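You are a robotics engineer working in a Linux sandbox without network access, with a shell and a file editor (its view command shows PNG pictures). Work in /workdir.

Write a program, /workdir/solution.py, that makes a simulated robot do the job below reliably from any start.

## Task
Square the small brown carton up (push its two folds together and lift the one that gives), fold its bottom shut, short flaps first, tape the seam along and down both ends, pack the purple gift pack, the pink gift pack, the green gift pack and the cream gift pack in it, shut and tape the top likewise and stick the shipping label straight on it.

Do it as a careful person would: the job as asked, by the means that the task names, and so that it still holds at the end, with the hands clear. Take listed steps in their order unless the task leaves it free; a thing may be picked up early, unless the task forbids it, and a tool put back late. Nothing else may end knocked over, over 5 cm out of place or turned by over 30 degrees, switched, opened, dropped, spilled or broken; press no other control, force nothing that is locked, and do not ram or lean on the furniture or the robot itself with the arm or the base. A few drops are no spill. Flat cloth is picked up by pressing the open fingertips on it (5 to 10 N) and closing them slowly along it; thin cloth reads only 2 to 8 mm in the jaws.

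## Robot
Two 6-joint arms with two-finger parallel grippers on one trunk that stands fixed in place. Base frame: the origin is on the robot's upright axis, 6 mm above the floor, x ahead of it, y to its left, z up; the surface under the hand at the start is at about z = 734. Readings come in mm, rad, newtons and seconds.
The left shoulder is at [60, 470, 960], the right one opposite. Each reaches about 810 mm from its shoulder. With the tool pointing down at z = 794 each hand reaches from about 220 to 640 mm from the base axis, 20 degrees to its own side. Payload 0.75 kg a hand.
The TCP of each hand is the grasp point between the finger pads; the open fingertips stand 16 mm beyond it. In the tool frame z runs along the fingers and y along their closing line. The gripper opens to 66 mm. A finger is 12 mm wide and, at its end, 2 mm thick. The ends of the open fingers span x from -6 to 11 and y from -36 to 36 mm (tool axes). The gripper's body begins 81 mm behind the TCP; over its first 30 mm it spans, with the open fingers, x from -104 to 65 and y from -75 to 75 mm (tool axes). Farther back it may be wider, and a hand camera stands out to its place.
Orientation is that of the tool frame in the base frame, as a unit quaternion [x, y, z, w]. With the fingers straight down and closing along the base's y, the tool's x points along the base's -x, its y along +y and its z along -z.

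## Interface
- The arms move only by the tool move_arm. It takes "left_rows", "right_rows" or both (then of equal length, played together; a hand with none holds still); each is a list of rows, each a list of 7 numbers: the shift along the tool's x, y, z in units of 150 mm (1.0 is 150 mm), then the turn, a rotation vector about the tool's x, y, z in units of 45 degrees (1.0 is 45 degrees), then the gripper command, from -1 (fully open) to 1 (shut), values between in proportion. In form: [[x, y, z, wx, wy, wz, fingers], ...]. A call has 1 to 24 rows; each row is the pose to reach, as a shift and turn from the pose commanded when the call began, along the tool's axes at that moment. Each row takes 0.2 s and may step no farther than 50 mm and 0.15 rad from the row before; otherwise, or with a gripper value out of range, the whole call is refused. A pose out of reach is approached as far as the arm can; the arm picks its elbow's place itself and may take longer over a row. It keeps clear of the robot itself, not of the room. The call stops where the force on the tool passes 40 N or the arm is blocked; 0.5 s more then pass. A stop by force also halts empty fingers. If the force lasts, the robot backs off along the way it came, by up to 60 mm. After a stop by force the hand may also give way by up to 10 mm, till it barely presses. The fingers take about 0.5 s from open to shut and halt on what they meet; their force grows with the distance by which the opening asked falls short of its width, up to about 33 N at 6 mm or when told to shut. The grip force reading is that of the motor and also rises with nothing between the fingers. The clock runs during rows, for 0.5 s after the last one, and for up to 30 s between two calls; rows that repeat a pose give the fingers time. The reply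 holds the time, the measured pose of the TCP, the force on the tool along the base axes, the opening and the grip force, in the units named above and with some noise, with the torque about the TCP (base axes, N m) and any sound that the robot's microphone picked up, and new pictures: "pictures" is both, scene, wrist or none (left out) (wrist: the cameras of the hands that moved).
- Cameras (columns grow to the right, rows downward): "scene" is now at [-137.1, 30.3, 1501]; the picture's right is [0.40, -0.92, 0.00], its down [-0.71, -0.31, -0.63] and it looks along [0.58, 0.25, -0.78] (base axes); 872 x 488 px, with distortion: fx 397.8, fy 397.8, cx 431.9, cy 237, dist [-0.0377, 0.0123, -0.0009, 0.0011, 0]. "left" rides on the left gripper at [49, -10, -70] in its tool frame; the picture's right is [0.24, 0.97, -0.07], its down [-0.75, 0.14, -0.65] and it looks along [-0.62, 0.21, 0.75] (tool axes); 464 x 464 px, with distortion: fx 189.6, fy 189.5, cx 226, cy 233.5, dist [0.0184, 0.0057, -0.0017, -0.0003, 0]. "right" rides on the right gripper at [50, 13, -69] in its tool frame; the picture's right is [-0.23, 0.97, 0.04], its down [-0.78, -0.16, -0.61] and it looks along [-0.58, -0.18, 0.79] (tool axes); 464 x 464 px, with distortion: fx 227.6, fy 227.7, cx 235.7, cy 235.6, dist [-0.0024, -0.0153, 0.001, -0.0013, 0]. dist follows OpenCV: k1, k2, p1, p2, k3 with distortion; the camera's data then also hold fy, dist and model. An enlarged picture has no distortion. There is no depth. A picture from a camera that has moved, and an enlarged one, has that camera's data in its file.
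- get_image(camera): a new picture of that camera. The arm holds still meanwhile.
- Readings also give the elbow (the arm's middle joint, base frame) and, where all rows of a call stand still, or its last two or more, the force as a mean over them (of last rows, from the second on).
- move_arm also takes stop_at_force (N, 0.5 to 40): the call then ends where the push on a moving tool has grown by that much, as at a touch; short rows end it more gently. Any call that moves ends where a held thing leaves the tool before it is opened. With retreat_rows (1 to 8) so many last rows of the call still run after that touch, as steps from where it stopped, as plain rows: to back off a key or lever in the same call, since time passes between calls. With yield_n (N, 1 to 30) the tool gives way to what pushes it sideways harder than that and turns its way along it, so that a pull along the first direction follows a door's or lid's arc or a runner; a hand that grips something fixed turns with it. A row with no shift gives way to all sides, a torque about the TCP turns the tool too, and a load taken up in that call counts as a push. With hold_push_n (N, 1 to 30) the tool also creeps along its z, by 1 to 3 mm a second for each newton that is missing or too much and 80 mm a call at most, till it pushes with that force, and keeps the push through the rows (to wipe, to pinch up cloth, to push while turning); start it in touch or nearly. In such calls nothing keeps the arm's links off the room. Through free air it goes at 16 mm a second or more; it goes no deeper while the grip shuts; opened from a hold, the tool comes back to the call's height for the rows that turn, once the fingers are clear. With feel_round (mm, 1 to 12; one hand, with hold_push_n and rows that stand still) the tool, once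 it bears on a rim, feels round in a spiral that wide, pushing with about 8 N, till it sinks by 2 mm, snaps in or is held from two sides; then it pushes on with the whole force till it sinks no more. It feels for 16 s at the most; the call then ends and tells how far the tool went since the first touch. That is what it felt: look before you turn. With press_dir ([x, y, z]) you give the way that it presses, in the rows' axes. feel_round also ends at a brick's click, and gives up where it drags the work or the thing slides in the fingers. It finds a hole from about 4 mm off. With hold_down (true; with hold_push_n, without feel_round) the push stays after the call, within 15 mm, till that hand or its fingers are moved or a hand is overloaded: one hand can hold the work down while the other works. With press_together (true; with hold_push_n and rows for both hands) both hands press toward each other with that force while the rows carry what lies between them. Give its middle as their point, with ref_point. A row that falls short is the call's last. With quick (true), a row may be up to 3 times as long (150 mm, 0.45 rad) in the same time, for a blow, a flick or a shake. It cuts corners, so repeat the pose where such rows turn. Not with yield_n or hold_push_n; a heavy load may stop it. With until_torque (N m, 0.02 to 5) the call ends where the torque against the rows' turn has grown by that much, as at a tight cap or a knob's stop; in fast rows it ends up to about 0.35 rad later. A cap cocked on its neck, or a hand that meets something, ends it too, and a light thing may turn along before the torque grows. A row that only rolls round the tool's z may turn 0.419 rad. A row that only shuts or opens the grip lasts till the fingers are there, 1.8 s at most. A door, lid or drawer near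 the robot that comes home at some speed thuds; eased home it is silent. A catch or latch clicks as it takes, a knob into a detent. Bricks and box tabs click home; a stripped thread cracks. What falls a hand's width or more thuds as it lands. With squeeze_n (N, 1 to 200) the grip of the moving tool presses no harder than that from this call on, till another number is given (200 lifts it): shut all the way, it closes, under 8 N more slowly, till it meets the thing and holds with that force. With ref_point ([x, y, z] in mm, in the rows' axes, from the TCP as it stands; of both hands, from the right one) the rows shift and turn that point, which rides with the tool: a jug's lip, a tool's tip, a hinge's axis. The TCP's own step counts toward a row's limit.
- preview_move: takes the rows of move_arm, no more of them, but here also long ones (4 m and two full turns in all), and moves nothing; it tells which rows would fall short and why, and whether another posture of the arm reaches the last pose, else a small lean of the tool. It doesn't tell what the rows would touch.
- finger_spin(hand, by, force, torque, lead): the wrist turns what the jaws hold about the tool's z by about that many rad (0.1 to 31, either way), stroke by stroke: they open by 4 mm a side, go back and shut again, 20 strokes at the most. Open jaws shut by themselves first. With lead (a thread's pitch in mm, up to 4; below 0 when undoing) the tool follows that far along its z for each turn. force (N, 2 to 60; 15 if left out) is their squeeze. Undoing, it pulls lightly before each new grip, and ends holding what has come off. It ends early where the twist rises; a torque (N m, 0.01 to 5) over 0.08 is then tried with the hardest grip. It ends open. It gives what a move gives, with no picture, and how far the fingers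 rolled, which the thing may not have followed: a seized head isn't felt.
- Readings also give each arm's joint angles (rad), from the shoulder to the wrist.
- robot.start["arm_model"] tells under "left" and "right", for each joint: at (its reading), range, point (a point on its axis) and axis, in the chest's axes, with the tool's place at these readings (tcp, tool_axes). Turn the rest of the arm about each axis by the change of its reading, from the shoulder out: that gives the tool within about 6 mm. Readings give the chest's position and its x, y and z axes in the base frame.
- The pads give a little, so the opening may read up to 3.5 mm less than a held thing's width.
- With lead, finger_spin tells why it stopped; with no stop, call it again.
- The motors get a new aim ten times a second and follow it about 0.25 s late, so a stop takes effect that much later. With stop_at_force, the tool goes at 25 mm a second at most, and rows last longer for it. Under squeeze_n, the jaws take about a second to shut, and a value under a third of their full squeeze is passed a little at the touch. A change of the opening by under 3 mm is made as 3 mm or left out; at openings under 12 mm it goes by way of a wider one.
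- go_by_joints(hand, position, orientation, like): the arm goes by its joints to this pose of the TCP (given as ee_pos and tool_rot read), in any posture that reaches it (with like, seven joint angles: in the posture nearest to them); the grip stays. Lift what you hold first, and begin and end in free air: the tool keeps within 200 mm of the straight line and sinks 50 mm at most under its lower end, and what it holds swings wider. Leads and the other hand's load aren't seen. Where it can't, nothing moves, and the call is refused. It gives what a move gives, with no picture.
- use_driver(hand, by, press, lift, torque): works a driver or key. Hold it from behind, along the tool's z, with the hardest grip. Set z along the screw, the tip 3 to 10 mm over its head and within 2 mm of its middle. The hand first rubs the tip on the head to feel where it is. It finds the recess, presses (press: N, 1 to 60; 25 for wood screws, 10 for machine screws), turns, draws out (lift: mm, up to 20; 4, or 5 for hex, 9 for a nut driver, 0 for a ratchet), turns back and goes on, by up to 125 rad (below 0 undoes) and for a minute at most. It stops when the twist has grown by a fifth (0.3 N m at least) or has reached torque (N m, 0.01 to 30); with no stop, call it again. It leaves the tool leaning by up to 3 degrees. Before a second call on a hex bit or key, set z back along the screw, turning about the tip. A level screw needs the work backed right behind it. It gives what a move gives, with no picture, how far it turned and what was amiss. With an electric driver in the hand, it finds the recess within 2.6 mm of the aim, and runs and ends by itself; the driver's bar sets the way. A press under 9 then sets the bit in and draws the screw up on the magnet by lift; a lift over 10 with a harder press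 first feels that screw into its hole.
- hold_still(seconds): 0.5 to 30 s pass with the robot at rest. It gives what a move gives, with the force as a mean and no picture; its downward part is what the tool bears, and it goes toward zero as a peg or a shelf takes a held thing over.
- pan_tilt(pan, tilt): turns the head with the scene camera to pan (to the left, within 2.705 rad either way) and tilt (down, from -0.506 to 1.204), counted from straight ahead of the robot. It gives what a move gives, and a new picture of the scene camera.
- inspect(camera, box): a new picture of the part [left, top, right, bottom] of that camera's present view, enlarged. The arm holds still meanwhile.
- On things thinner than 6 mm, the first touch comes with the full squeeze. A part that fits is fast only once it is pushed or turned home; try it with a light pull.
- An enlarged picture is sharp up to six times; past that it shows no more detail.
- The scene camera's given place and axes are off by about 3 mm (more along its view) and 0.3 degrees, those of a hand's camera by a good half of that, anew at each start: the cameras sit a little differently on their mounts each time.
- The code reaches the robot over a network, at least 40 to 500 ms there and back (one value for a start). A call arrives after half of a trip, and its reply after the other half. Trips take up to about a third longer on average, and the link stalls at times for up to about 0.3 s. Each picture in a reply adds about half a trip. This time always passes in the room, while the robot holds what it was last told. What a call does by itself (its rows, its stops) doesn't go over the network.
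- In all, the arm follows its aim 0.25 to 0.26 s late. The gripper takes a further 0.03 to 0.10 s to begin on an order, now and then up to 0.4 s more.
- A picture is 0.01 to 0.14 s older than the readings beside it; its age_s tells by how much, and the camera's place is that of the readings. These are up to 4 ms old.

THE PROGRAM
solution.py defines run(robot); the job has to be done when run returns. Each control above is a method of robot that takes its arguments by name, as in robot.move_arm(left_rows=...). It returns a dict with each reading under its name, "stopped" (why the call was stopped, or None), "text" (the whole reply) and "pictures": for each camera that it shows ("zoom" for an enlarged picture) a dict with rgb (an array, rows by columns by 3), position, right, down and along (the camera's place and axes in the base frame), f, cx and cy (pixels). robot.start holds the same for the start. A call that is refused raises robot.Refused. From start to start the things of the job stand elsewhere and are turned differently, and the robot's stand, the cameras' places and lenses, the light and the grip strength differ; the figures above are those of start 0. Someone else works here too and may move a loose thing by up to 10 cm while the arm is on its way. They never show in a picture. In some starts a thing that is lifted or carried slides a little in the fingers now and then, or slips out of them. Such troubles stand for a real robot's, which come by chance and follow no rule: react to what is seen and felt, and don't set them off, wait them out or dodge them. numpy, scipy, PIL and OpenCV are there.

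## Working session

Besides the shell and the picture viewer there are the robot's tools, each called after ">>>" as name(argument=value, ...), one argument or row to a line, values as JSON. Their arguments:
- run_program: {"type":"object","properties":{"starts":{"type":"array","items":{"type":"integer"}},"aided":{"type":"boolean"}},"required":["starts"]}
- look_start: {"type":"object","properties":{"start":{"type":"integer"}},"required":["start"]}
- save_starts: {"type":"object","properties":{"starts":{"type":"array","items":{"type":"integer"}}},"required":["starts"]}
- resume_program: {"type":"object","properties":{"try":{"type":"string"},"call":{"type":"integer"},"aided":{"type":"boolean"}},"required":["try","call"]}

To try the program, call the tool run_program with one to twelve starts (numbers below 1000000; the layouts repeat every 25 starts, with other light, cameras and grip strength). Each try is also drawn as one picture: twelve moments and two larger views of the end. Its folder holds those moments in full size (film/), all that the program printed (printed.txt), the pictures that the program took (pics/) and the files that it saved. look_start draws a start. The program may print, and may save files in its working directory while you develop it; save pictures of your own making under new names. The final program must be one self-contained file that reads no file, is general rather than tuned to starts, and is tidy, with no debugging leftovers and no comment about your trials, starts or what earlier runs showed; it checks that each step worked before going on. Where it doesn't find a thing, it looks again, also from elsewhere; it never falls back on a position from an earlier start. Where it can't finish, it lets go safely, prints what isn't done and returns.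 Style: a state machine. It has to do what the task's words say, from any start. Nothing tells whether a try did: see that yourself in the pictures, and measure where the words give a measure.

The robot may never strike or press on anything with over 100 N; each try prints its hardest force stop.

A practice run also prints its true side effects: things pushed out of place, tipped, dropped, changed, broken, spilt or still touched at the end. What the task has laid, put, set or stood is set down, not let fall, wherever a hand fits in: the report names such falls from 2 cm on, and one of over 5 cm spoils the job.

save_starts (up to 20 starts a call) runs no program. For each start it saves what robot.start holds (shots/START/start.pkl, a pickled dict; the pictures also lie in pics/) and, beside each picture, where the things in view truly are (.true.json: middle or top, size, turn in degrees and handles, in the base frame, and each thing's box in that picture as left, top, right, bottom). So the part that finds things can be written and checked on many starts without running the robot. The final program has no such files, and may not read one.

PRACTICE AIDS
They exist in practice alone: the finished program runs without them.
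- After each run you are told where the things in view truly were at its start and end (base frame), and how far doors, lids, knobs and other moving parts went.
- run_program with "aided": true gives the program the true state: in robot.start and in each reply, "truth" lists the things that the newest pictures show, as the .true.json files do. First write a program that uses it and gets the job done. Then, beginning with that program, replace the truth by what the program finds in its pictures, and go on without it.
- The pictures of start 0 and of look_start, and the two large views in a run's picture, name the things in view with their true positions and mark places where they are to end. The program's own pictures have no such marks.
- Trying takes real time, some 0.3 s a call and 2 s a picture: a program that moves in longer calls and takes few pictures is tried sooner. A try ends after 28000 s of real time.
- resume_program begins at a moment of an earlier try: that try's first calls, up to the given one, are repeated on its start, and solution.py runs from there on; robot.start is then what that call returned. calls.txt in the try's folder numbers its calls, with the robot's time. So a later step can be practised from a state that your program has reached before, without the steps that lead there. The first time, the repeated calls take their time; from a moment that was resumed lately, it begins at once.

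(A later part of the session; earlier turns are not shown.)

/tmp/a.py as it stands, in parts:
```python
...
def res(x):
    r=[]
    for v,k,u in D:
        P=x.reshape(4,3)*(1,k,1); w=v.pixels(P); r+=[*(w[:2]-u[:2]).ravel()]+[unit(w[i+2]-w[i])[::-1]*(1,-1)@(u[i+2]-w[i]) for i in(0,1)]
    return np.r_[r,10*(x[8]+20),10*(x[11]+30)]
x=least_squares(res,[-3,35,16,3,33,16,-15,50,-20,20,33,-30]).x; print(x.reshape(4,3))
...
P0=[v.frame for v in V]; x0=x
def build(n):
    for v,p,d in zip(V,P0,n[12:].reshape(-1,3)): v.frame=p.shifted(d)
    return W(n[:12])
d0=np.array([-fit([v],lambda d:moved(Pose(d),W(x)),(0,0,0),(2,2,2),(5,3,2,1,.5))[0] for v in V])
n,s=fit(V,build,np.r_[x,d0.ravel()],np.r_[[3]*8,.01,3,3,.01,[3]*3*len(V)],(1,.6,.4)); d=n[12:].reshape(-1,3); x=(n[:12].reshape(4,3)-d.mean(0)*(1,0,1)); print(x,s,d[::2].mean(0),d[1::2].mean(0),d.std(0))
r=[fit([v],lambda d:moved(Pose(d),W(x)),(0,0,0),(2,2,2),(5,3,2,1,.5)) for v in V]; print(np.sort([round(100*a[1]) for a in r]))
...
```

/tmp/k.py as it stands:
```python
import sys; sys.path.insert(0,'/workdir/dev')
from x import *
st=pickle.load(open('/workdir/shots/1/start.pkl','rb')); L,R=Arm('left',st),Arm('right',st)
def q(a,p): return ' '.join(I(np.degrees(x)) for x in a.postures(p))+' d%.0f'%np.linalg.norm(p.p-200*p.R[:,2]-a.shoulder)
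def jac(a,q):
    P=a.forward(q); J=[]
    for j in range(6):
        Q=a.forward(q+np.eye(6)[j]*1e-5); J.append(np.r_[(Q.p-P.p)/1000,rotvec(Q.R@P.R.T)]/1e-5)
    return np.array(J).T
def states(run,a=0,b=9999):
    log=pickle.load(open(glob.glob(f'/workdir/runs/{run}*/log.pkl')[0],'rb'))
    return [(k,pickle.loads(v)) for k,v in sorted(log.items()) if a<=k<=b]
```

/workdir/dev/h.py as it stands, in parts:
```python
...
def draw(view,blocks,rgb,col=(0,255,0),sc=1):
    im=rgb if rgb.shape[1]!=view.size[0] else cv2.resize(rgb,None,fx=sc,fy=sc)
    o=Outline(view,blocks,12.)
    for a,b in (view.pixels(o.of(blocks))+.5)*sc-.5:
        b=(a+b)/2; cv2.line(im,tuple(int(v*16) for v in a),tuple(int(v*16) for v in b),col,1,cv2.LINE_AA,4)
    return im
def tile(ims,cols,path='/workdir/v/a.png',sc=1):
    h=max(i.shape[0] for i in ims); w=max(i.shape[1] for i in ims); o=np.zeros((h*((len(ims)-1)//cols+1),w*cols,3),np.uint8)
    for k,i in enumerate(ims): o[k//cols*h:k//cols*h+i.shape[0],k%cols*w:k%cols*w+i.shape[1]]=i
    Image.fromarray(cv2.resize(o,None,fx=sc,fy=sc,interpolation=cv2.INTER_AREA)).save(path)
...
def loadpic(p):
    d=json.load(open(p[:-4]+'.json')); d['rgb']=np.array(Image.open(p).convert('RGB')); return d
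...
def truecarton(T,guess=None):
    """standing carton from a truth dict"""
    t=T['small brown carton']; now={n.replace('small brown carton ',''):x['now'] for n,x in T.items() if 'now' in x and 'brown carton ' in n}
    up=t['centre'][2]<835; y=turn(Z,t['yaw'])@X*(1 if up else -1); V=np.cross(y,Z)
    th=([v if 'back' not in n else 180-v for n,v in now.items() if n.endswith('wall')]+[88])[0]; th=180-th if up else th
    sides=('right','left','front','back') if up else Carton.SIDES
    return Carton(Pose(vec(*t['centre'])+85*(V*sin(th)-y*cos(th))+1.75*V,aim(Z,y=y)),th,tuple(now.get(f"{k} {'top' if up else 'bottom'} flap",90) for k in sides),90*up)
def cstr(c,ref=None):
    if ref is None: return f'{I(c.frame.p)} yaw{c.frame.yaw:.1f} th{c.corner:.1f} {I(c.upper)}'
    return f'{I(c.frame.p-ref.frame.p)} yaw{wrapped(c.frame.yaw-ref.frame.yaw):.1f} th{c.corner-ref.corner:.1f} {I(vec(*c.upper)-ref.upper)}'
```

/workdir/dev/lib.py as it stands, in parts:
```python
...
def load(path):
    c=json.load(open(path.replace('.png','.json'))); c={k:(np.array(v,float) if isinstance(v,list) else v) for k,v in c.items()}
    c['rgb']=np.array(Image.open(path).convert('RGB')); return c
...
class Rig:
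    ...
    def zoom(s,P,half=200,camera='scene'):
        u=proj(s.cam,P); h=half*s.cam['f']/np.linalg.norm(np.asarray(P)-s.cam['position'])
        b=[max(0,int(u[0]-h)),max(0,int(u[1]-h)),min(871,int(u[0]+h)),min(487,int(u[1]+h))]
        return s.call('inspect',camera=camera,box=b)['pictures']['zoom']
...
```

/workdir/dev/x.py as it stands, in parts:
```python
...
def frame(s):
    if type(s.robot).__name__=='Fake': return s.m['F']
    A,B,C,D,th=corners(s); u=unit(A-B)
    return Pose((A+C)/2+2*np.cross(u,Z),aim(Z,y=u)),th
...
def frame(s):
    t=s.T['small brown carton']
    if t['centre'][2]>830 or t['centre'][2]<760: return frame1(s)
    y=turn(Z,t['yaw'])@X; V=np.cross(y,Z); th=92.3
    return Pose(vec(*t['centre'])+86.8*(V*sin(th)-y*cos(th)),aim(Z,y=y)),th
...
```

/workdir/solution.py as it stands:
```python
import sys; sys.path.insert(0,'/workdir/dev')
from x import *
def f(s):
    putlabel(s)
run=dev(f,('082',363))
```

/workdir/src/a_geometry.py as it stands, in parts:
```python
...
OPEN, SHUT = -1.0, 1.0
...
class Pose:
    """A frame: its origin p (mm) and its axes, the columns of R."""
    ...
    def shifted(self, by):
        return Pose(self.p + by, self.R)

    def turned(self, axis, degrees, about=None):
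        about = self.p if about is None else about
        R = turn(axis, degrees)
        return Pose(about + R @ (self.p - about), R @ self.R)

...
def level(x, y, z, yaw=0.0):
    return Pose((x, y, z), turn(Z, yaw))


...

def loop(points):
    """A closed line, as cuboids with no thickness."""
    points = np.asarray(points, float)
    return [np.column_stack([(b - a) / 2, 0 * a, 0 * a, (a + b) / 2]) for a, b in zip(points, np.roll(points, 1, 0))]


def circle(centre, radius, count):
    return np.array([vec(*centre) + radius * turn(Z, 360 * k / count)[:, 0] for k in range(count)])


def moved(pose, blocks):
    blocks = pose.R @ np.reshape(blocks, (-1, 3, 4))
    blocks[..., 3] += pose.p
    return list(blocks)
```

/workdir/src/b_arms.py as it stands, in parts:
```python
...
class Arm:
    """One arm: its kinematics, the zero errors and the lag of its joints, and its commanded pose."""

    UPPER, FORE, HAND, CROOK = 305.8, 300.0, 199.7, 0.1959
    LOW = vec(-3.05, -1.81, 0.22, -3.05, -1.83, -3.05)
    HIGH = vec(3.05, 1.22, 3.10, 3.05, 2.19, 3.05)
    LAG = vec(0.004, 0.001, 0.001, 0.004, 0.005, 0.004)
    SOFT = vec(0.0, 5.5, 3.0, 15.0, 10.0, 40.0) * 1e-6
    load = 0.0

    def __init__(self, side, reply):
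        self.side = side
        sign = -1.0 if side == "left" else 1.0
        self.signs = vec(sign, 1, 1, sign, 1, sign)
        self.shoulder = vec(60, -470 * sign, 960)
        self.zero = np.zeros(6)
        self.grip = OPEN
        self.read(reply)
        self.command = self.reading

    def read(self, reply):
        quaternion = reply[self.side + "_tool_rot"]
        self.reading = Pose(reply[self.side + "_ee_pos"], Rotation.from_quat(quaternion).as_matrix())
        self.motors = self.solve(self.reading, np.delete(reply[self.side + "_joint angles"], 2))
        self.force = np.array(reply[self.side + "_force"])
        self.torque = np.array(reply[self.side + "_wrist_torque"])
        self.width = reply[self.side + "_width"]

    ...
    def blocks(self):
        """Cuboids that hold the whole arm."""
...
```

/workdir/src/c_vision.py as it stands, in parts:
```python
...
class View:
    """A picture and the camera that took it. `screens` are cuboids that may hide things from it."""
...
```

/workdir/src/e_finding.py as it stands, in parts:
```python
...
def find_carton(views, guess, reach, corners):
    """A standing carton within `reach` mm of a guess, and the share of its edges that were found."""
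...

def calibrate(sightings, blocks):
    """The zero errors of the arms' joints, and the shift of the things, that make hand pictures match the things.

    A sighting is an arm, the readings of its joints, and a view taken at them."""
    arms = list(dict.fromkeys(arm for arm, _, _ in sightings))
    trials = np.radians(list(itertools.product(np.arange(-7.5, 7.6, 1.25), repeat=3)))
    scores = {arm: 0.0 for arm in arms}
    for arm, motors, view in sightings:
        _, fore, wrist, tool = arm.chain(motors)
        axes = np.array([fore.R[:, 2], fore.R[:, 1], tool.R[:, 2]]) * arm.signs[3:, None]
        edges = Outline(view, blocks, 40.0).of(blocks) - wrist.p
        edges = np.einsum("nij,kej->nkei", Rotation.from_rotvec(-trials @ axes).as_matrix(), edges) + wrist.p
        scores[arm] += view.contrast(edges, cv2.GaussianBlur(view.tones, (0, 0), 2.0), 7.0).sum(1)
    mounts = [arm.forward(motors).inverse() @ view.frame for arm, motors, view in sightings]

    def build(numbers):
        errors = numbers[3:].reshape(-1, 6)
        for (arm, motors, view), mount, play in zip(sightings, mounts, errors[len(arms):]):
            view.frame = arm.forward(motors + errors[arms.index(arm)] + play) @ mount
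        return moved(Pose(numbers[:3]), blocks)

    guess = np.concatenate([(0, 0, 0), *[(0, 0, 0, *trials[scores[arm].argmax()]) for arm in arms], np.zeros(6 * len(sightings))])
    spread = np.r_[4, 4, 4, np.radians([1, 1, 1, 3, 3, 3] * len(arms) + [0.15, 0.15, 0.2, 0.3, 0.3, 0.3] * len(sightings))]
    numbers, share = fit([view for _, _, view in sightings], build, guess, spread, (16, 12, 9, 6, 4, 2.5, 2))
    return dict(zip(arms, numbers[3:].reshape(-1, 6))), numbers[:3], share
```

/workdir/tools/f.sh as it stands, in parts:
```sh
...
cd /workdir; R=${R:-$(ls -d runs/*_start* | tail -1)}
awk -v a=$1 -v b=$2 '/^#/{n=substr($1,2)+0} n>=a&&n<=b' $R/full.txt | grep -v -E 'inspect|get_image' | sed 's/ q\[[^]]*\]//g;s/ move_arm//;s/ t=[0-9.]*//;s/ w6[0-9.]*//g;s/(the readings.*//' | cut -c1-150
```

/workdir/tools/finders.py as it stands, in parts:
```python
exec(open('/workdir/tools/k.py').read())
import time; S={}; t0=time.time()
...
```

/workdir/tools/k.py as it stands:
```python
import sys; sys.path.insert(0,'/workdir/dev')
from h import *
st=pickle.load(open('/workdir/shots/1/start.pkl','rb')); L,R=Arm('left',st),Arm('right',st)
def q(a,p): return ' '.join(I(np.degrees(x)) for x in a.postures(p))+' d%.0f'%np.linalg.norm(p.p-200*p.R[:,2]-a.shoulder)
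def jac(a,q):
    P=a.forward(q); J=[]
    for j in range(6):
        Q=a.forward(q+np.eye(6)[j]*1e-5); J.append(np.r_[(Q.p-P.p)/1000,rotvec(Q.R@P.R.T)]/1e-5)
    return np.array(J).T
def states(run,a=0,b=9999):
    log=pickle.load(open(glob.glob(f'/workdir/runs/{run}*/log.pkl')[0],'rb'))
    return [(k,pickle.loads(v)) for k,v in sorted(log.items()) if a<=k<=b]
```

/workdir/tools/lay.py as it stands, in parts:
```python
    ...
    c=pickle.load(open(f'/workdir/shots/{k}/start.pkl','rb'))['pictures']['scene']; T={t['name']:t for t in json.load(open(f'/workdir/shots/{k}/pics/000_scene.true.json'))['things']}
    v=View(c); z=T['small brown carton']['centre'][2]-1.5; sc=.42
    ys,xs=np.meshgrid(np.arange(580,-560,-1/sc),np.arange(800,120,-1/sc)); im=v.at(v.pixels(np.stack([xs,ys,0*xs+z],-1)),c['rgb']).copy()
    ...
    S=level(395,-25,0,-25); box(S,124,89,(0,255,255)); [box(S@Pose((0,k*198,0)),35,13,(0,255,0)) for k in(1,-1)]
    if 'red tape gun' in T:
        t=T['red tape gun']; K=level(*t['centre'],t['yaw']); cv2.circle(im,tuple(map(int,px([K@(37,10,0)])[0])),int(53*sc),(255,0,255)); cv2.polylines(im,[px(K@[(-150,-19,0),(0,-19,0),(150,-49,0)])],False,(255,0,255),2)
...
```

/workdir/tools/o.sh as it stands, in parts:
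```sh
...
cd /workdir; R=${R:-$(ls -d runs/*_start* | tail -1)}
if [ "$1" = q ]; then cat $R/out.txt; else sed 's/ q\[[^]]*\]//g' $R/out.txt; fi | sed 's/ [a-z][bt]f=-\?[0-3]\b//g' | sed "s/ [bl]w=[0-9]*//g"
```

```bash
cd /workdir; python3 - <<'E'
s=open('/tmp/a.py').read()
s=s.replace("10*(x[11]+30)]","10*(x[11]+30),10*(x[2]-16),10*(x[5]-16)]").replace("np.r_[[3]*8,.01,3,3,.01,[3]*3*len(V)],(1,.6,.4))","np.r_[[20,20,.001]*4,[2]*3*len(V)],(1,1,1,.6,.6,.6,.4,.4))").replace("-d.mean(0)*(1,0,1))",")")
s=s.replace("    for v,p,d in zip(V,P0,n[12:].reshape(-1,3)): v.frame=p.shifted(d)","    for v,p,d in zip(V,P0,n[12:].reshape(-1,3)-n[12:].reshape(-1,3).mean(0)): v.frame=p.shifted(d)")
open('/tmp/a.py','w').write(s)
E
python3 /tmp/a.py | grep -v '75 75'
```

```text
[[  9.4  34.2  16. ]
 [ -0.1  33.7  16. ]
 [  6.3  79.9 -20. ]
 [-20.   40.5 -30. ]]
[[ 10.1  33.6  16. ]
 [  0.3  33.1  16. ]
 [ 16.5  51.8 -20. ]
 [-16.3  37.7 -30. ]] 0.93471193 [-0.1 -1.4 -1.2] [ 1.7  0.4 -3.4] [1.9 2.5 2.4]
(array([-0.8,  0. , -0.6]), np.float32(0.7619431)) [0.3 0.9 0. ]
(array([-1.8, -2. ,  3.6]), np.float32(0.75575215)) [-2.4 -1.6  3.5]
(array([ 1.1, -2.7,  0.4]), np.float32(0.7105891)) [-2.9 -0.3  0.2]
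(array([-0.1,  0.4,  2.1]), np.float32(0.7653682)) [ 0.5 -0.9  1.8]
```

```bash
cd /workdir; python3 - <<'E'
p='/workdir/src/a_geometry.py'; s=open(p).read()
a=s.index('def loop('); b=s.index('def circle')
s=s[:a]+'''def wire(points):
    """A line through the points, as cuboids with no thickness."""
    points = np.asarray(points, float)
    return [np.column_stack([(b - a) / 2, 0 * a, 0 * a, (a + b) / 2]) for a, b in zip(points, points[1:])]


def loop(points):
    return wire([*points, points[0]])


'''+s[b:]
open(p,'w').write(s)
p='/workdir/src/e_finding.py'; s=open(p).read()
s=s.replace('''def calibrate(''','''def camera_offset(arm, views):
    """How far a hand's camera truly sits from its given place, by the open fingers in views in the tool's frame."""
    edges = [piece for side in (1, -1) for piece in wire(arm.FINGER_EDGE * (1, side, 1))]
    return fit(views, lambda by: moved(Pose(-by), edges), (0, 0, 0), (2, 2, 2), (5, 3, 2, 1, 0.5))[0]


def calibrate(''')
open(p,'w').write(s)
p='/workdir/src/b_arms.py'; s=open(p).read()
s=s.replace("    load = 0.0\n","    FINGER_EDGE = np.array([(13.7, 43.7, -4), (10.1, 33.6, 16), (0.3, 33.1, 16), (-16.3, 37.7, -30)])\n").replace("        self.grip = OPEN\n","        self.camera_offset = np.zeros(3)\n        self.grip, self.load = OPEN, 0.0\n")
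open(p,'w').write(s)
E
cat > tools/cartons.py <<'E'
exec(open('/workdir/tools/k.py').read())
import time; rng=np.random.default_rng(0); ims=[]
for n in sys.argv[2:]:
    r,k=n.split('/'); f=sorted(f for f in glob.glob(f'runs/{r}*/my/*zoom.png') if int(os.path.basename(f)[:3])<=int(k))[-1]; c=loadpic(f)
    for a in(L,R): a.motors=np.array(c['arms'][a.side]['q']); a.width=c['arms'][a.side]['w']
    v=View(c,screens=L.blocks()+R.blocks()); t=truecarton(c['truth']); reach=float(sys.argv[1])
    g=replace(t,frame=t.frame.turned(Z,rng.uniform(-1,1)*reach/5).shifted(rng.uniform(-.7,.7,3)*(reach,reach,0)),upper=tuple(round(x/30)*30 for x in t.upper)); t0=time.time()
    e,s=find_carton([v],g,reach,range(15,80,4) if t.corner<70 else (84,90,96)); print(f[5:8],f[-12:-9],cstr(t),'|',cstr(e,t),'%.2f %.1fs'%(s,time.time()-t0)); ims.append(draw(v,e.blocks(),c['rgb'])[:,150:720])
tile(ims,4,sc=.65)
E
python3 tools/cartons.py 60 037/40 037/56 054/65 054/74 054/82 054/90 070/147 076/168 078/179 078/252 079/272 080/293
```

```text
037 040 [381,27,939] yaw-11.0 th2.0 [0,0,0,0] | [5,2,0] yaw0.5 th1.7 [1,-1,2,1] 0.57 1.9s
037 056 [376,12,872] yaw0.0 th91.8 [0,0,0,0] | [3,11,0] yaw0.8 th5.9 [1,0,0,95] 0.62 0.8s
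054 065 [377,9,872] yaw0.0 th87.7 [97,98,0,0] | [6,2,0] yaw0.5 th-0.1 [2,-1,-2,1] 0.68 0.8s
054 073 [403,-53,872] yaw90.0 th87.7 [94,95,0,0] | [4,2,0] yaw0.3 th0.1 [-89,-2,0,0] 0.73 0.9s
054 081 [405,-47,872] yaw90.0 th87.7 [94,94,90,84] | [6,2,0] yaw0.6 th-0.3 [-127,-55,1,0] 0.66 0.8s
054 090 [405,-52,872] yaw90.0 th87.7 [94,93,90,90] | [4,1,0] yaw0.2 th0.5 [-127,-58,-2,0] 0.65 0.8s
070 147 [394,-23,872] yaw65.0 th87.7 [90,90,90,90] | [2,-10,0] yaw6.2 th-4.3 [-119,-86,-103,-34] 0.26 0.7s
076 168 [401,-21,788] yaw65.0 th92.3 [0,0,-1,1] | [5,0,0] yaw0.1 th0.1 [-1,1,0,0] 0.75 0.8s
078 179 [370,13,788] yaw66.0 th92.3 [0,0,-28,-28] | [5,-1,0] yaw0.5 th0.2 [-1,1,-2,0] 0.75 0.8s
078 252 [371,13,788] yaw66.0 th92.3 [0,0,-28,-28] | [5,0,0] yaw0.4 th0.3 [-1,1,-2,0] 0.74 0.8s
079 267 [369,12,788] yaw66.0 th92.3 [108,86,-28,-28] | [4,0,0] yaw0.1 th-0.0 [-2,0,-2,1] 0.67 0.8s
080 293 [370,12,788] yaw66.0 th91.7 [90,90,90,89] | [5,-1,0] yaw0.1 th0.2 [-141,-1,0,1] 0.61 0.7s
```

View /workdir/v/a.png

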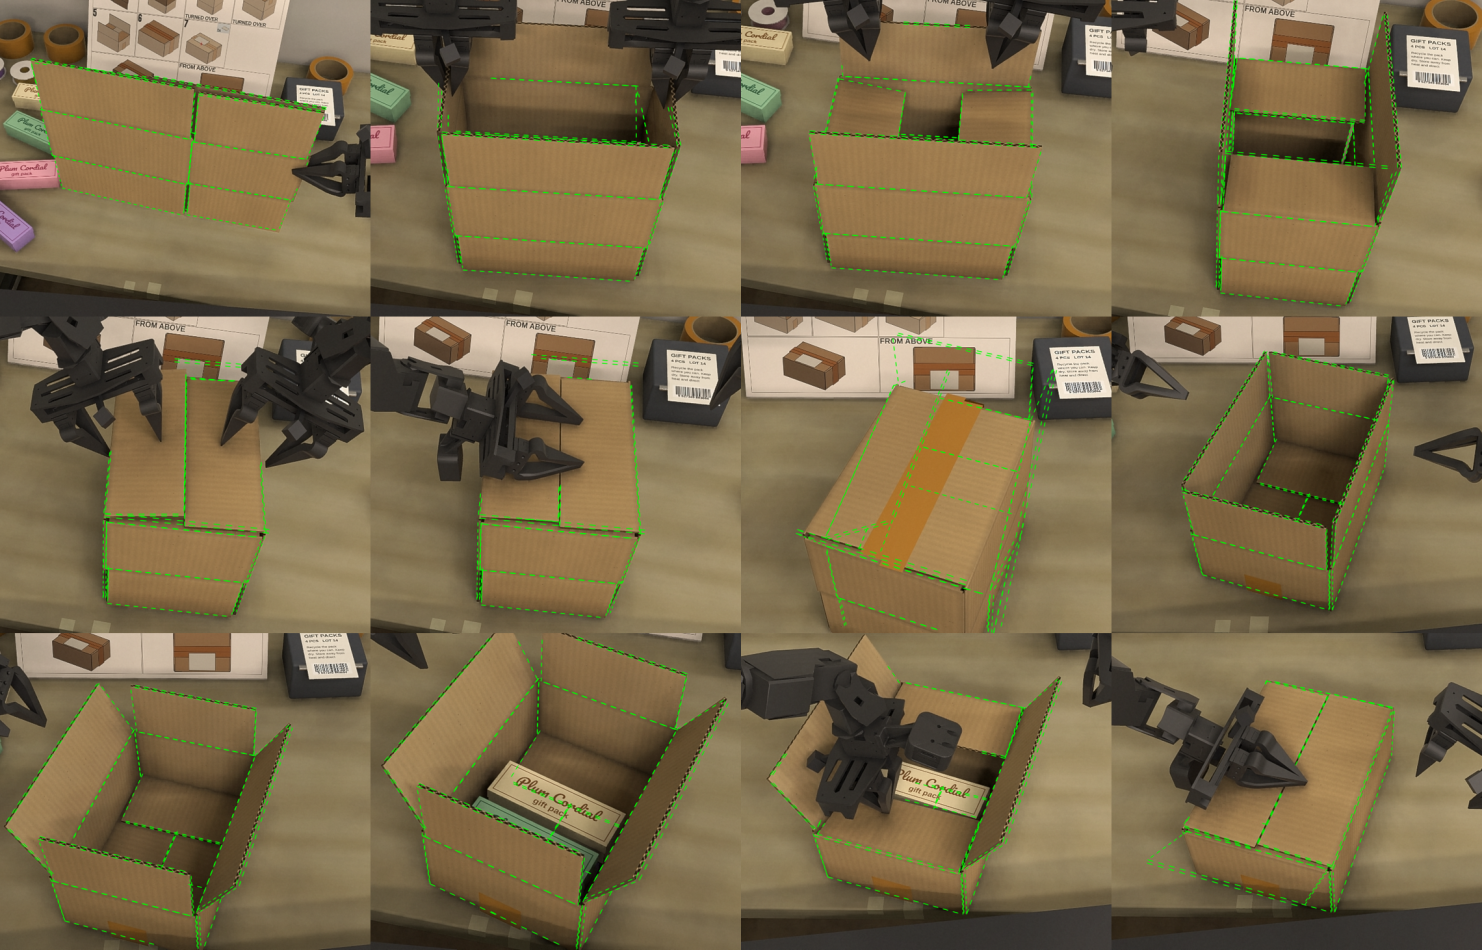

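```bash
cd /workdir; cat runs/0[3-8]*/full.txt | grep '!!' | sed "s/[0-9.-]\+/N/g" | cut -c1-330 | sort | uniq -c | sort -rn | head -24; grep -n -B1 -A1 'out of reach' runs/079*/full.txt | head -5 | cut -c1-300; sed -n '/^#29[4-9]/p;/^#30[0-4]/p' runs/080*/full.txt | cut -c1-140
```

```text
     20    !! ["stopped in row N (left hand): the force on the tool changed by as much as was asked; the commanded pose now lies on the row's line, as far along as the tool got"]
     17    !! ['heard: rip']
     16    !! ["stopped in row N (right hand): the force on the tool changed by as much as was asked; the commanded pose now lies on the row's line, as far along as the tool got"]
     13    !! ['stopped in row N (right hand): the force on the tool passed its limit at N N (the readings are from after the stop); the commanded pose is now the measured one']
     11    !! ['stopped in row N (right hand): the arm was blocked; the commanded pose is now the measured one']
      6    !! ['stopped in row N (left hand): the force on the tool passed its limit at N N (the readings are from after the stop); the commanded pose is now the measured one']
      5    !! ['heard: rip, rip']
      4    !! ['stopped (left hand): the force on the tool passed its limit at N N (the readings are from after the stop); the commanded pose is now the measured one']
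      4    !! ['heard: snap']
      3    !! ['stopped in row N (right hand): the held thing left the tool; the commanded pose is now the measured one']
      3    !! ['heard: rip, rip, rip']
      2    !! ['stopped in row N (left hand): the arm was blocked; the commanded pose is now the measured one']
      1    !! ['the right wrist leant on something, up to N N']
      1    !! ['right hand out of reach, approached as far as the arm can: row N (row N: the arm would meet the other arm; short by N mm and N rad)']
      1    !! ['right hand out of reach, approached as far as the arm can: row N (row N: joint N at its end (N is at the shoulder); short by N mm and N rad)']
      1    !! ['heard: rip, snap, rip']
      1    !! ['heard: rip, snap']
      1    !! ['heard: rip', 'stopped in row N (right hand): the arm was blocked; the commanded pose is now the measured one']
      1    !! ["right hand out of reach, approached as far as the arm can: row N (row N: the arm can't take that pose from this posture; short by N mm and N rad)"]
26-#278 t=510.0 move_arm r p[317,-52,864] e[6,5,-19] F[-3,-8,6] w65.9 q[56,18,119,101,7,-19]
27:   !! ["right hand out of reach, approached as far as the arm can: row 5 (row 5: the arm can't take that pose from this posture; short by 5.0 mm and 0.035 rad)"]
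#294 t=None get_image
#295 t=544.0 go_by_joints r p[407,-459,876] e[134,-307,-54] F[-4,0,0] w65.5 q[1,7,118,1,53,169]
#296 t=546.4 move_arm r p[411,-463,769] e[1,-4,-109] F[1,-1,3] w49.6 q[1,23,122,0,33,169]
#297 t=547.3 move_arm r p[410,-461,768] e[-1,0,0] F[0,0,3] w49.6 q[1,23,122,1,33,168]
#298 t=548.7 move_arm r p[410,-461,768] e[-1,-2,0] F[-2,0,2] w21.8 q[1,23,122,1,33,168]
#299 t=550.5 move_arm r p[405,-462,805] e[-7,-2,36] F[0,1,-9] w21.8 q[1,17,122,0,41,169]
#300 t=556.1 move_arm r p[529,-410,993] e[108,44,172] F[7,1,-5] w21.8 q[7,-1,127,-1,-8,47]
#301 t=559.0 move_arm r p[520,-389,1115] e[-10,17,98] F[7,-1,-4] w21.8 q[10,-10,130,0,-31,-9]
#302 t=None inspect
#303 t=563.1 move_arm r p[446,-149,1044] e[-63,243,-94] F[-6,-2,-3] w21.8 q[25,9,121,-55,-54,29]
#304 t=None inspect
```

```bash
cd /workdir; python3 - <<'E'
s=open('tools/lay.py').read()
s=s.replace("    v=View(c); z=","    for j in (25,50):\n        if os.path.exists(f'shots/{k+j}'):\n            for cam in('scene','right'): T={**{t['name']:t for t in json.load(open(f'/workdir/shots/{k+j}/pics/000_{cam}.true.json'))['things']},**T}\n    print(k,*[n[:3]+I(t['centre'][:2]+[t['yaw']]) for n,t in T.items() if n in('small brown carton','red tape gun','shipping label')])\n    v=View(c); z=")
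s=s.replace("    if 'red tape gun'","    box(level(370,15,0,-25),124,130,(255,255,255)); box(level(380,10,0,0),89,177,(0,0,255))\n    if 'red tape gun'")
open('tools/lay.py','w').write(s)
E
python3 tools/lay.py; for k in 1 26 51 4 29 54; do python3 -c "
import json
print($k,[(t['centre'],t['yaw']) for t in json.load(open('/workdir/shots/$k/pics/000_scene.true.json'))['things'] if t['name'] in('small brown carton','cream gift pack','shipping label')])"; done
```

```text
0 sma[398,157,-92] shi[625,-158,-92] red[396,-294,60]
1 sma[378,60,-99] shi[672,-265,-93] red[443,-438,4]
2 sma[434,166,-103] shi[634,-121,-81] red[402,-305,57]
3 sma[440,53,-102] shi[712,-182,-95] red[481,-341,18]
4 sma[349,58,-74] shi[596,-272,-73] red[354,-353,61]
5 sma[456,94,-96] shi[675,-242,-112]
6 sma[354,74,-92] shi[582,-240,-92] red[370,-389,68]
7 sma[364,170,-86] shi[624,-118,-86] red[421,-283,30]
8 sma[396,60,-76] shi[670,-206,-91]
9 sma[338,129,-91] shi[648,-127,-83] red[435,-340,10]
10 sma[459,102,-90] shi[648,-204,-91] red[430,-260,-1]
11 sma[387,170,-61] shi[622,-161,-95] red[392,-271,-13]
1 [([378.0, 60.0, 737.0], -99.0), ([710.0, 328.0, 752.0], -96.0), ([672.0, -265.0, 811.0], -93.0)]
26 [([378.0, 60.0, 737.0], -99.0), ([710.0, 328.0, 752.0], -96.0), ([672.0, -264.0, 811.0], -93.0)]
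51 [([378.0, 60.0, 737.0], -99.0), ([710.0, 328.0, 752.0], -96.0), ([672.0, -265.0, 811.0], -93.0)]
4 [([349.0, 58.0, 746.0], -74.0), ([592.0, 333.0, 760.0], -57.0), ([596.0, -272.0, 819.0], -73.0)]
29 [([349.0, 58.0, 746.0], -74.0), ([592.0, 333.0, 760.0], -57.0), ([596.0, -272.0, 819.0], -73.0)]
54 [([349.0, 58.0, 746.0], -74.0), ([592.0, 332.0, 760.0], -57.0), ([596.0, -272.0, 819.0], -73.0)]
```

View /workdir/v/a.png

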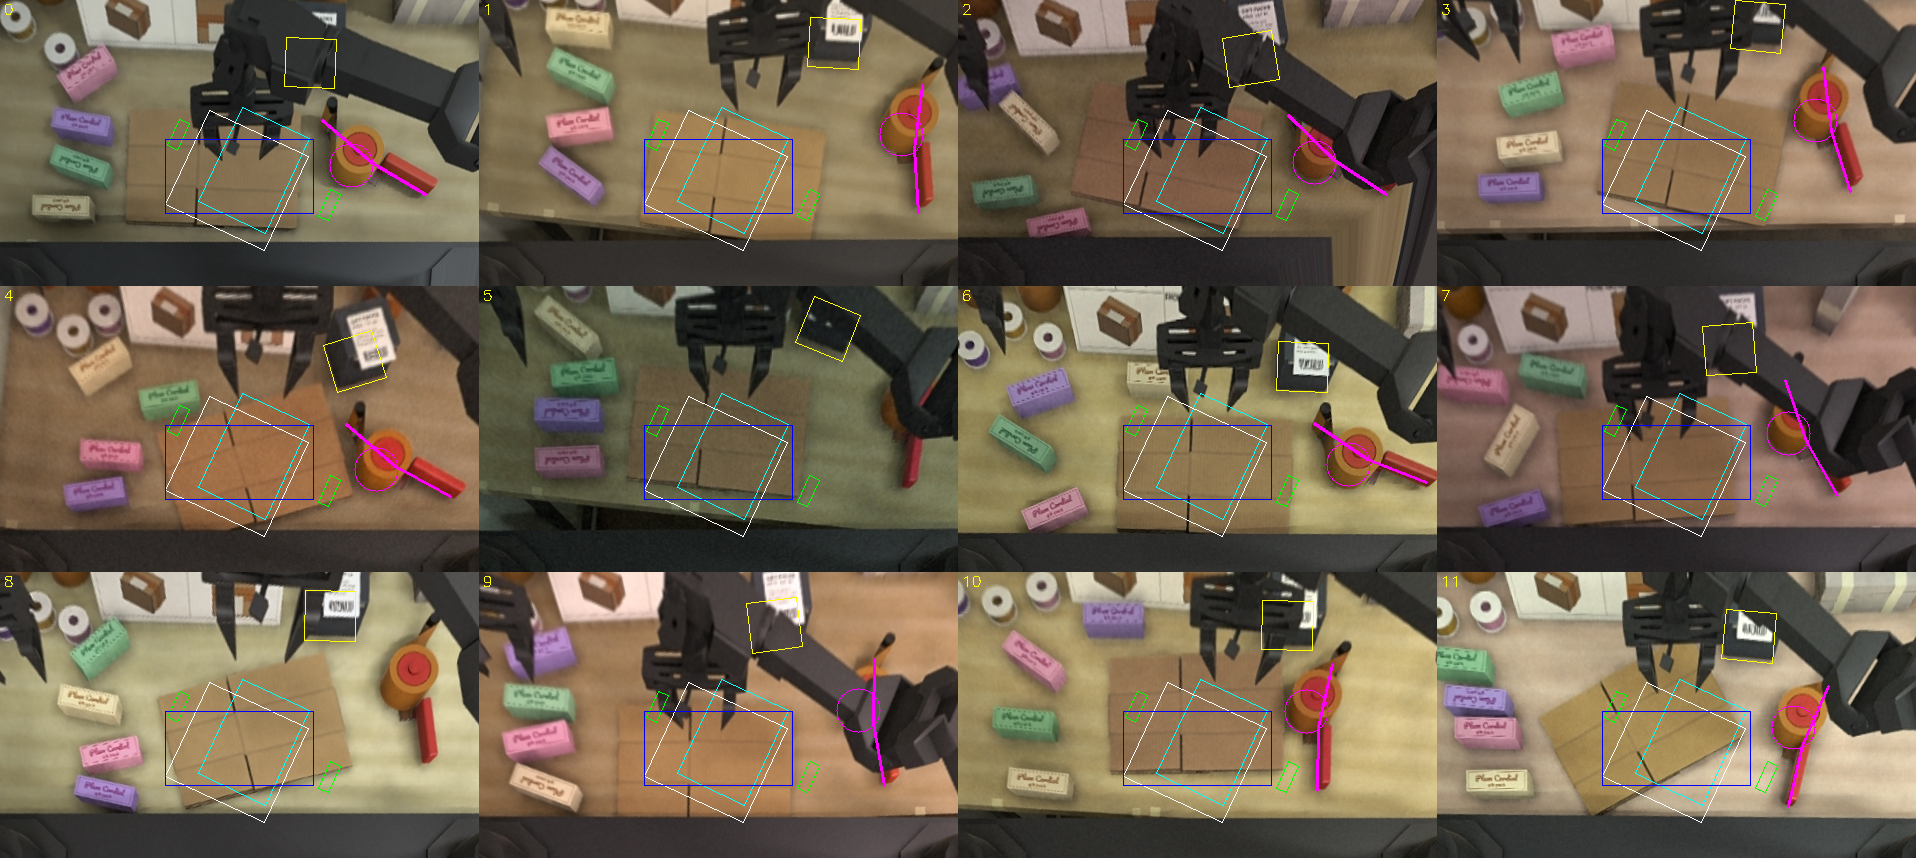

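```bash
cd /workdir; tail -n +3 runs/081*/solution.py; grep roller runs/080*/out.txt | head -8 | cut -c1-170;  grep -E 'roller|heard' runs/081*/out.txt | cut -c1-170; tail -n +3 runs/076*/solution.py; sed 's/ q\[[^]]*\]//g' runs/037*/out.txt | head -3 | cut -c1-200
```

```text
def f(s):
    L,R=s.left,s.right; F,th=s.m['F']; S=seam(s)
    for al in (42,39,36,33):
        assert gmove(s,[(-152,0,-8,al)],mm=6,rad=.06); assert gmove(s,[(-118,0,-8,al)],mm=4); s.heard=[]
        assert gmove(s,[(-118,0,-28,al)],mm=4); gshow(s,al)
        if s.heard: break
    assert gmove(s,[(-118,0,-46,al)],mm=4); gshow(s); s.show('',R)
    for al in (44,48,52,56,60):
        assert gmove(s,[(-118,0,-48,al)],mm=4,rad=.03); gshow(s,al)
        if 'snap' in s.heard: break
    assert gmove(s,[(-180,0,-45,45)],mm=6); gshow(s); assert gmove(s,[(-215,0,10,45)],mm=6); gshow(s); gunback(s)
    print(s.T['shipping label'],s.T['label feeder']); s.snap(vec(*s.T['shipping label']['centre']),90)
run=dev(f,('080',324))
#301  roller[311,-300,90] al 83 FR[6,2,-4] e[7,3,-26] w21.8 FL[-5,2,18] TRUE[306,-296,92] al 84 c[-45,-1] box[3,0,0]
#303  roller[138,-112,18] al 81 FR[-5,-5,-3] e[2,-5,-14] w21.8 FL[-4,1,18] TRUE[131,-112,20] al 82 c[2,1] box[3,0,0]
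#307  roller[128,-3,-53] al 86 FR[9,5,-8] e[12,-3,-36] w22.6 FL[-4,1,18] TRUE[137,0,-52] al 82 c[-2,0] box[3,0,0]
#309  roller[127,-5,-15] al 85 FR[4,0,-10] e[10,-2,-44] w22.6 FL[-5,1,17] TRUE[139,-3,-13] al 81 c[1,1] box[3,0,0]
#313  roller[50,5,12] al 44 FR[2,5,0] e[3,1,-16] w21.8 FL[-4,1,19] TRUE[52,5,12] al 43 c[0,-1] box[3,0,0]
#322  roller[-122,5,12] al 39 FR[3,-5,4] e[2,0,-5] w21.8 FL[-1,0,18] TRUE[-119,5,12] al 38 c[0,-1] box[3,0,0]
#324  roller[-160,2,-16] al 46 FR[0,0,-1] e[2,1,-13] w21.8 FL[-2,2,18] TRUE[-158,2,-18] al 46 c[0,0] box[3,0,0]
#326  roller[-133,0,-19] al 47 FR[-7,6,-8] e[-8,0,-34] w21.8 FL[-2,2,18] TRUE[-133,0,-22] al 48 c[1,1] box[3,0,0]
#327   !! ['heard: rip']
#327 42 roller[-129,0,-31] al 44 FR[-5,2,-1] e[-10,-3,-10] w21.8 FL[-1,1,18] TRUE[-132,1,-38] al 46 c[1,0] box[3,0,0]
#329   !! ['heard: rip, snap, rip']
#329  roller[-126,0,-49] al 43 FR[-3,-4,-1] e[-10,-5,-13] w22.2 FL[-1,0,18] TRUE[-134,-2,-59] al 47 c[1,1] box[3,0,0]
#331   !! ['heard: snap']
#331 44 roller[-127,0,-54] al 46 FR[-5,6,-10] e[-8,-2,-34] w22.2 FL[-2,1,18] TRUE[-134,0,-63] al 50 c[1,1] box[3,0,0]
#333  roller[-180,-2,-49] al 46 FR[5,-5,-2] e[6,-2,-15] w21.8 FL[-1,1,18] TRUE[-184,-3,-55] al 49 c[0,1] box[3,0,0]
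#335  roller[-216,0,9] al 46 FR[1,0,-7] e[3,1,-41] w21.8 FL[-2,0,19] TRUE[-213,10,5] al 46 c[3,-2] box[3,0,0]
def f(s):
    flip(s)
run=dev(f,('070',147))
(17, 16) z 736.0 735.1 hl -0.1 hr 2.5 P8:2/t1 P11:2/t1 P13:2/t1 P19:2/t1 P23:5/t0
10 -2 166 | 18 11 167 | 27 11 167 | 36 6 166 | 45 20 170 | 54 13 171 | 63 9 171 | #28 TRUTH [ [381,66,738] yaw -99.0 tilt 0] bbf=0 bw=116 fbf=0 lbf=0 ltf=0 lw=64 rbf=-0 rtf=0 rw=64
#29   !! ['stopped in row 8 (right hand): the force on the tool passed its limit at 40 N (the readings are from after the stop); the commanded pose is now the measured one']
```

```bash
cd /workdir; sed 's/ q\[[^]]*\]//g;s/ [a-z][bt]f=-\?[0-3]\b//g' runs/037*/out.txt | sed -n 4,16p | cut -c1-170; grep -h -E '^#(4[5-9]|5[05]|6[6-9]|7[0-9]|8[0-9]) ' runs/037*/full.txt runs/066*/full.txt | grep -v -E 'inspect|get_im' | sed 's/ [eF]\[[^]]*\]//g;s/ t=[0-9.]*//;s/ w[0-9.]*//g;s/move_arm//' | head -24
```

```text
#29  l p[394,218,751] e[0,0,0] F[-1,2,-1] w0.0 | r p[352,-76,923] e[0,0,0] F[3,2,7] w0.0
#30 TRUTH [ [392,61,737] yaw -99.0 tilt 0] bw=96 lw=84 rw=84
#33 TRUTH [ [393,85,737] yaw -101.0 tilt 0] bw=158 lw=22
#37  r p[323,-144,872] e[-2,-4,-10] F[-1,-1,0] w7.0
#38 TRUTH [ [399,117,775] yaw -101.0 tilt 18] bw=178 lw=2 rw=2
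#39  r p[344,-174,964] e[-4,-2,0] F[-5,-1,0] w7.0
#40 TRUTH [ [393,111,939] yaw -101.0 tilt 91] bw=178 lw=2 rw=2
#44 TRUTH [ [349,114,872] yaw -103.0 tilt 90] bw=163 lw=17 rw=17
#48 TRUTH [ [349,114,872] yaw -103.0 tilt 90] bw=163 lw=17 rw=17
#52  l p[388,135,986] e[1,-1,-20] F[4,-3,0] w2.2 | r p[327,-99,988] e[-2,-1,-15] F[-3,-2,-4] w2.2
#54 TRUTH [ [309,-49,882] yaw -88.0 tilt 91] bw=51 lw=129 rw=129
#55  l p[390,133,985] e[-2,-1,5] F[3,-4,18] w2.2 | r p[389,-110,984] e[-2,3,-9] F[6,7,9] w2.2
#56 TRUTH [ [289,9,872] yaw -90.0 tilt 90] bw=88 lw=92 rw=92
#45  r p[319,-267,1055] q[4,-18,137,80,69,65]
#46 go_by_joints l p[387,137,1044] q[45,23,61,0,97,-40]
#47 go_by_joints r p[329,-100,1044] q[54,20,65,0,95,139]
#49  l p[387,136,1032] q[45,23,64,0,95,-40] r p[329,-99,1037] q[54,21,66,0,94,140]
#50  l p[387,136,987] q[46,23,73,0,85,-40] r p[329,-98,986] q[54,21,76,0,84,140]
#55  l p[390,133,985] q[46,23,72,0,85,47] r p[389,-110,984] q[47,27,67,0,87,46]
#67  l p[389,127,981] q[46,25,69,0,87,47]
#68  l p[389,120,987] q[47,26,67,0,88,48]
#69  l p[390,111,983] q[48,28,65,0,88,49]
#71  l p[394,94,984] q[48,29,63,2,86,49]
#73  l p[391,75,976] q[48,29,64,5,81,49]
#75  l p[394,59,966] q[48,28,69,9,73,47]
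#66 pan_tilt
#67  l p[406,79,1081] q[47,30,43,3,98,49] r p[403,-256,1065] q[29,3,86,7,83,28]
#68 go_by_joints l p[462,44,1057] q[39,38,39,23,85,-49]
#69  l p[464,43,982] q[39,35,58,24,69,-56]
#70  l p[464,42,982] q[39,35,58,25,69,-56]
#71  l p[400,67,983] q[55,18,86,-18,52,38]
#72  l p[399,68,982] q[55,18,86,-19,52,39]
#73  l p[399,184,1068] q[44,-2,96,-11,58,23]
#75 go_by_joints l p[463,130,951] q[19,42,75,73,89,-26]
#76 go_by_joints r p[320,-181,949] q[32,0,149,136,49,-67]
#77  l p[446,84,943] q[24,43,75,76,84,-27] r p[341,-137,942] q[39,7,141,144,47,-71]
#78  l p[430,41,922] q[40,40,61,27,73,10] r p[365,-91,923] q[48,14,103,12,37,66]
```

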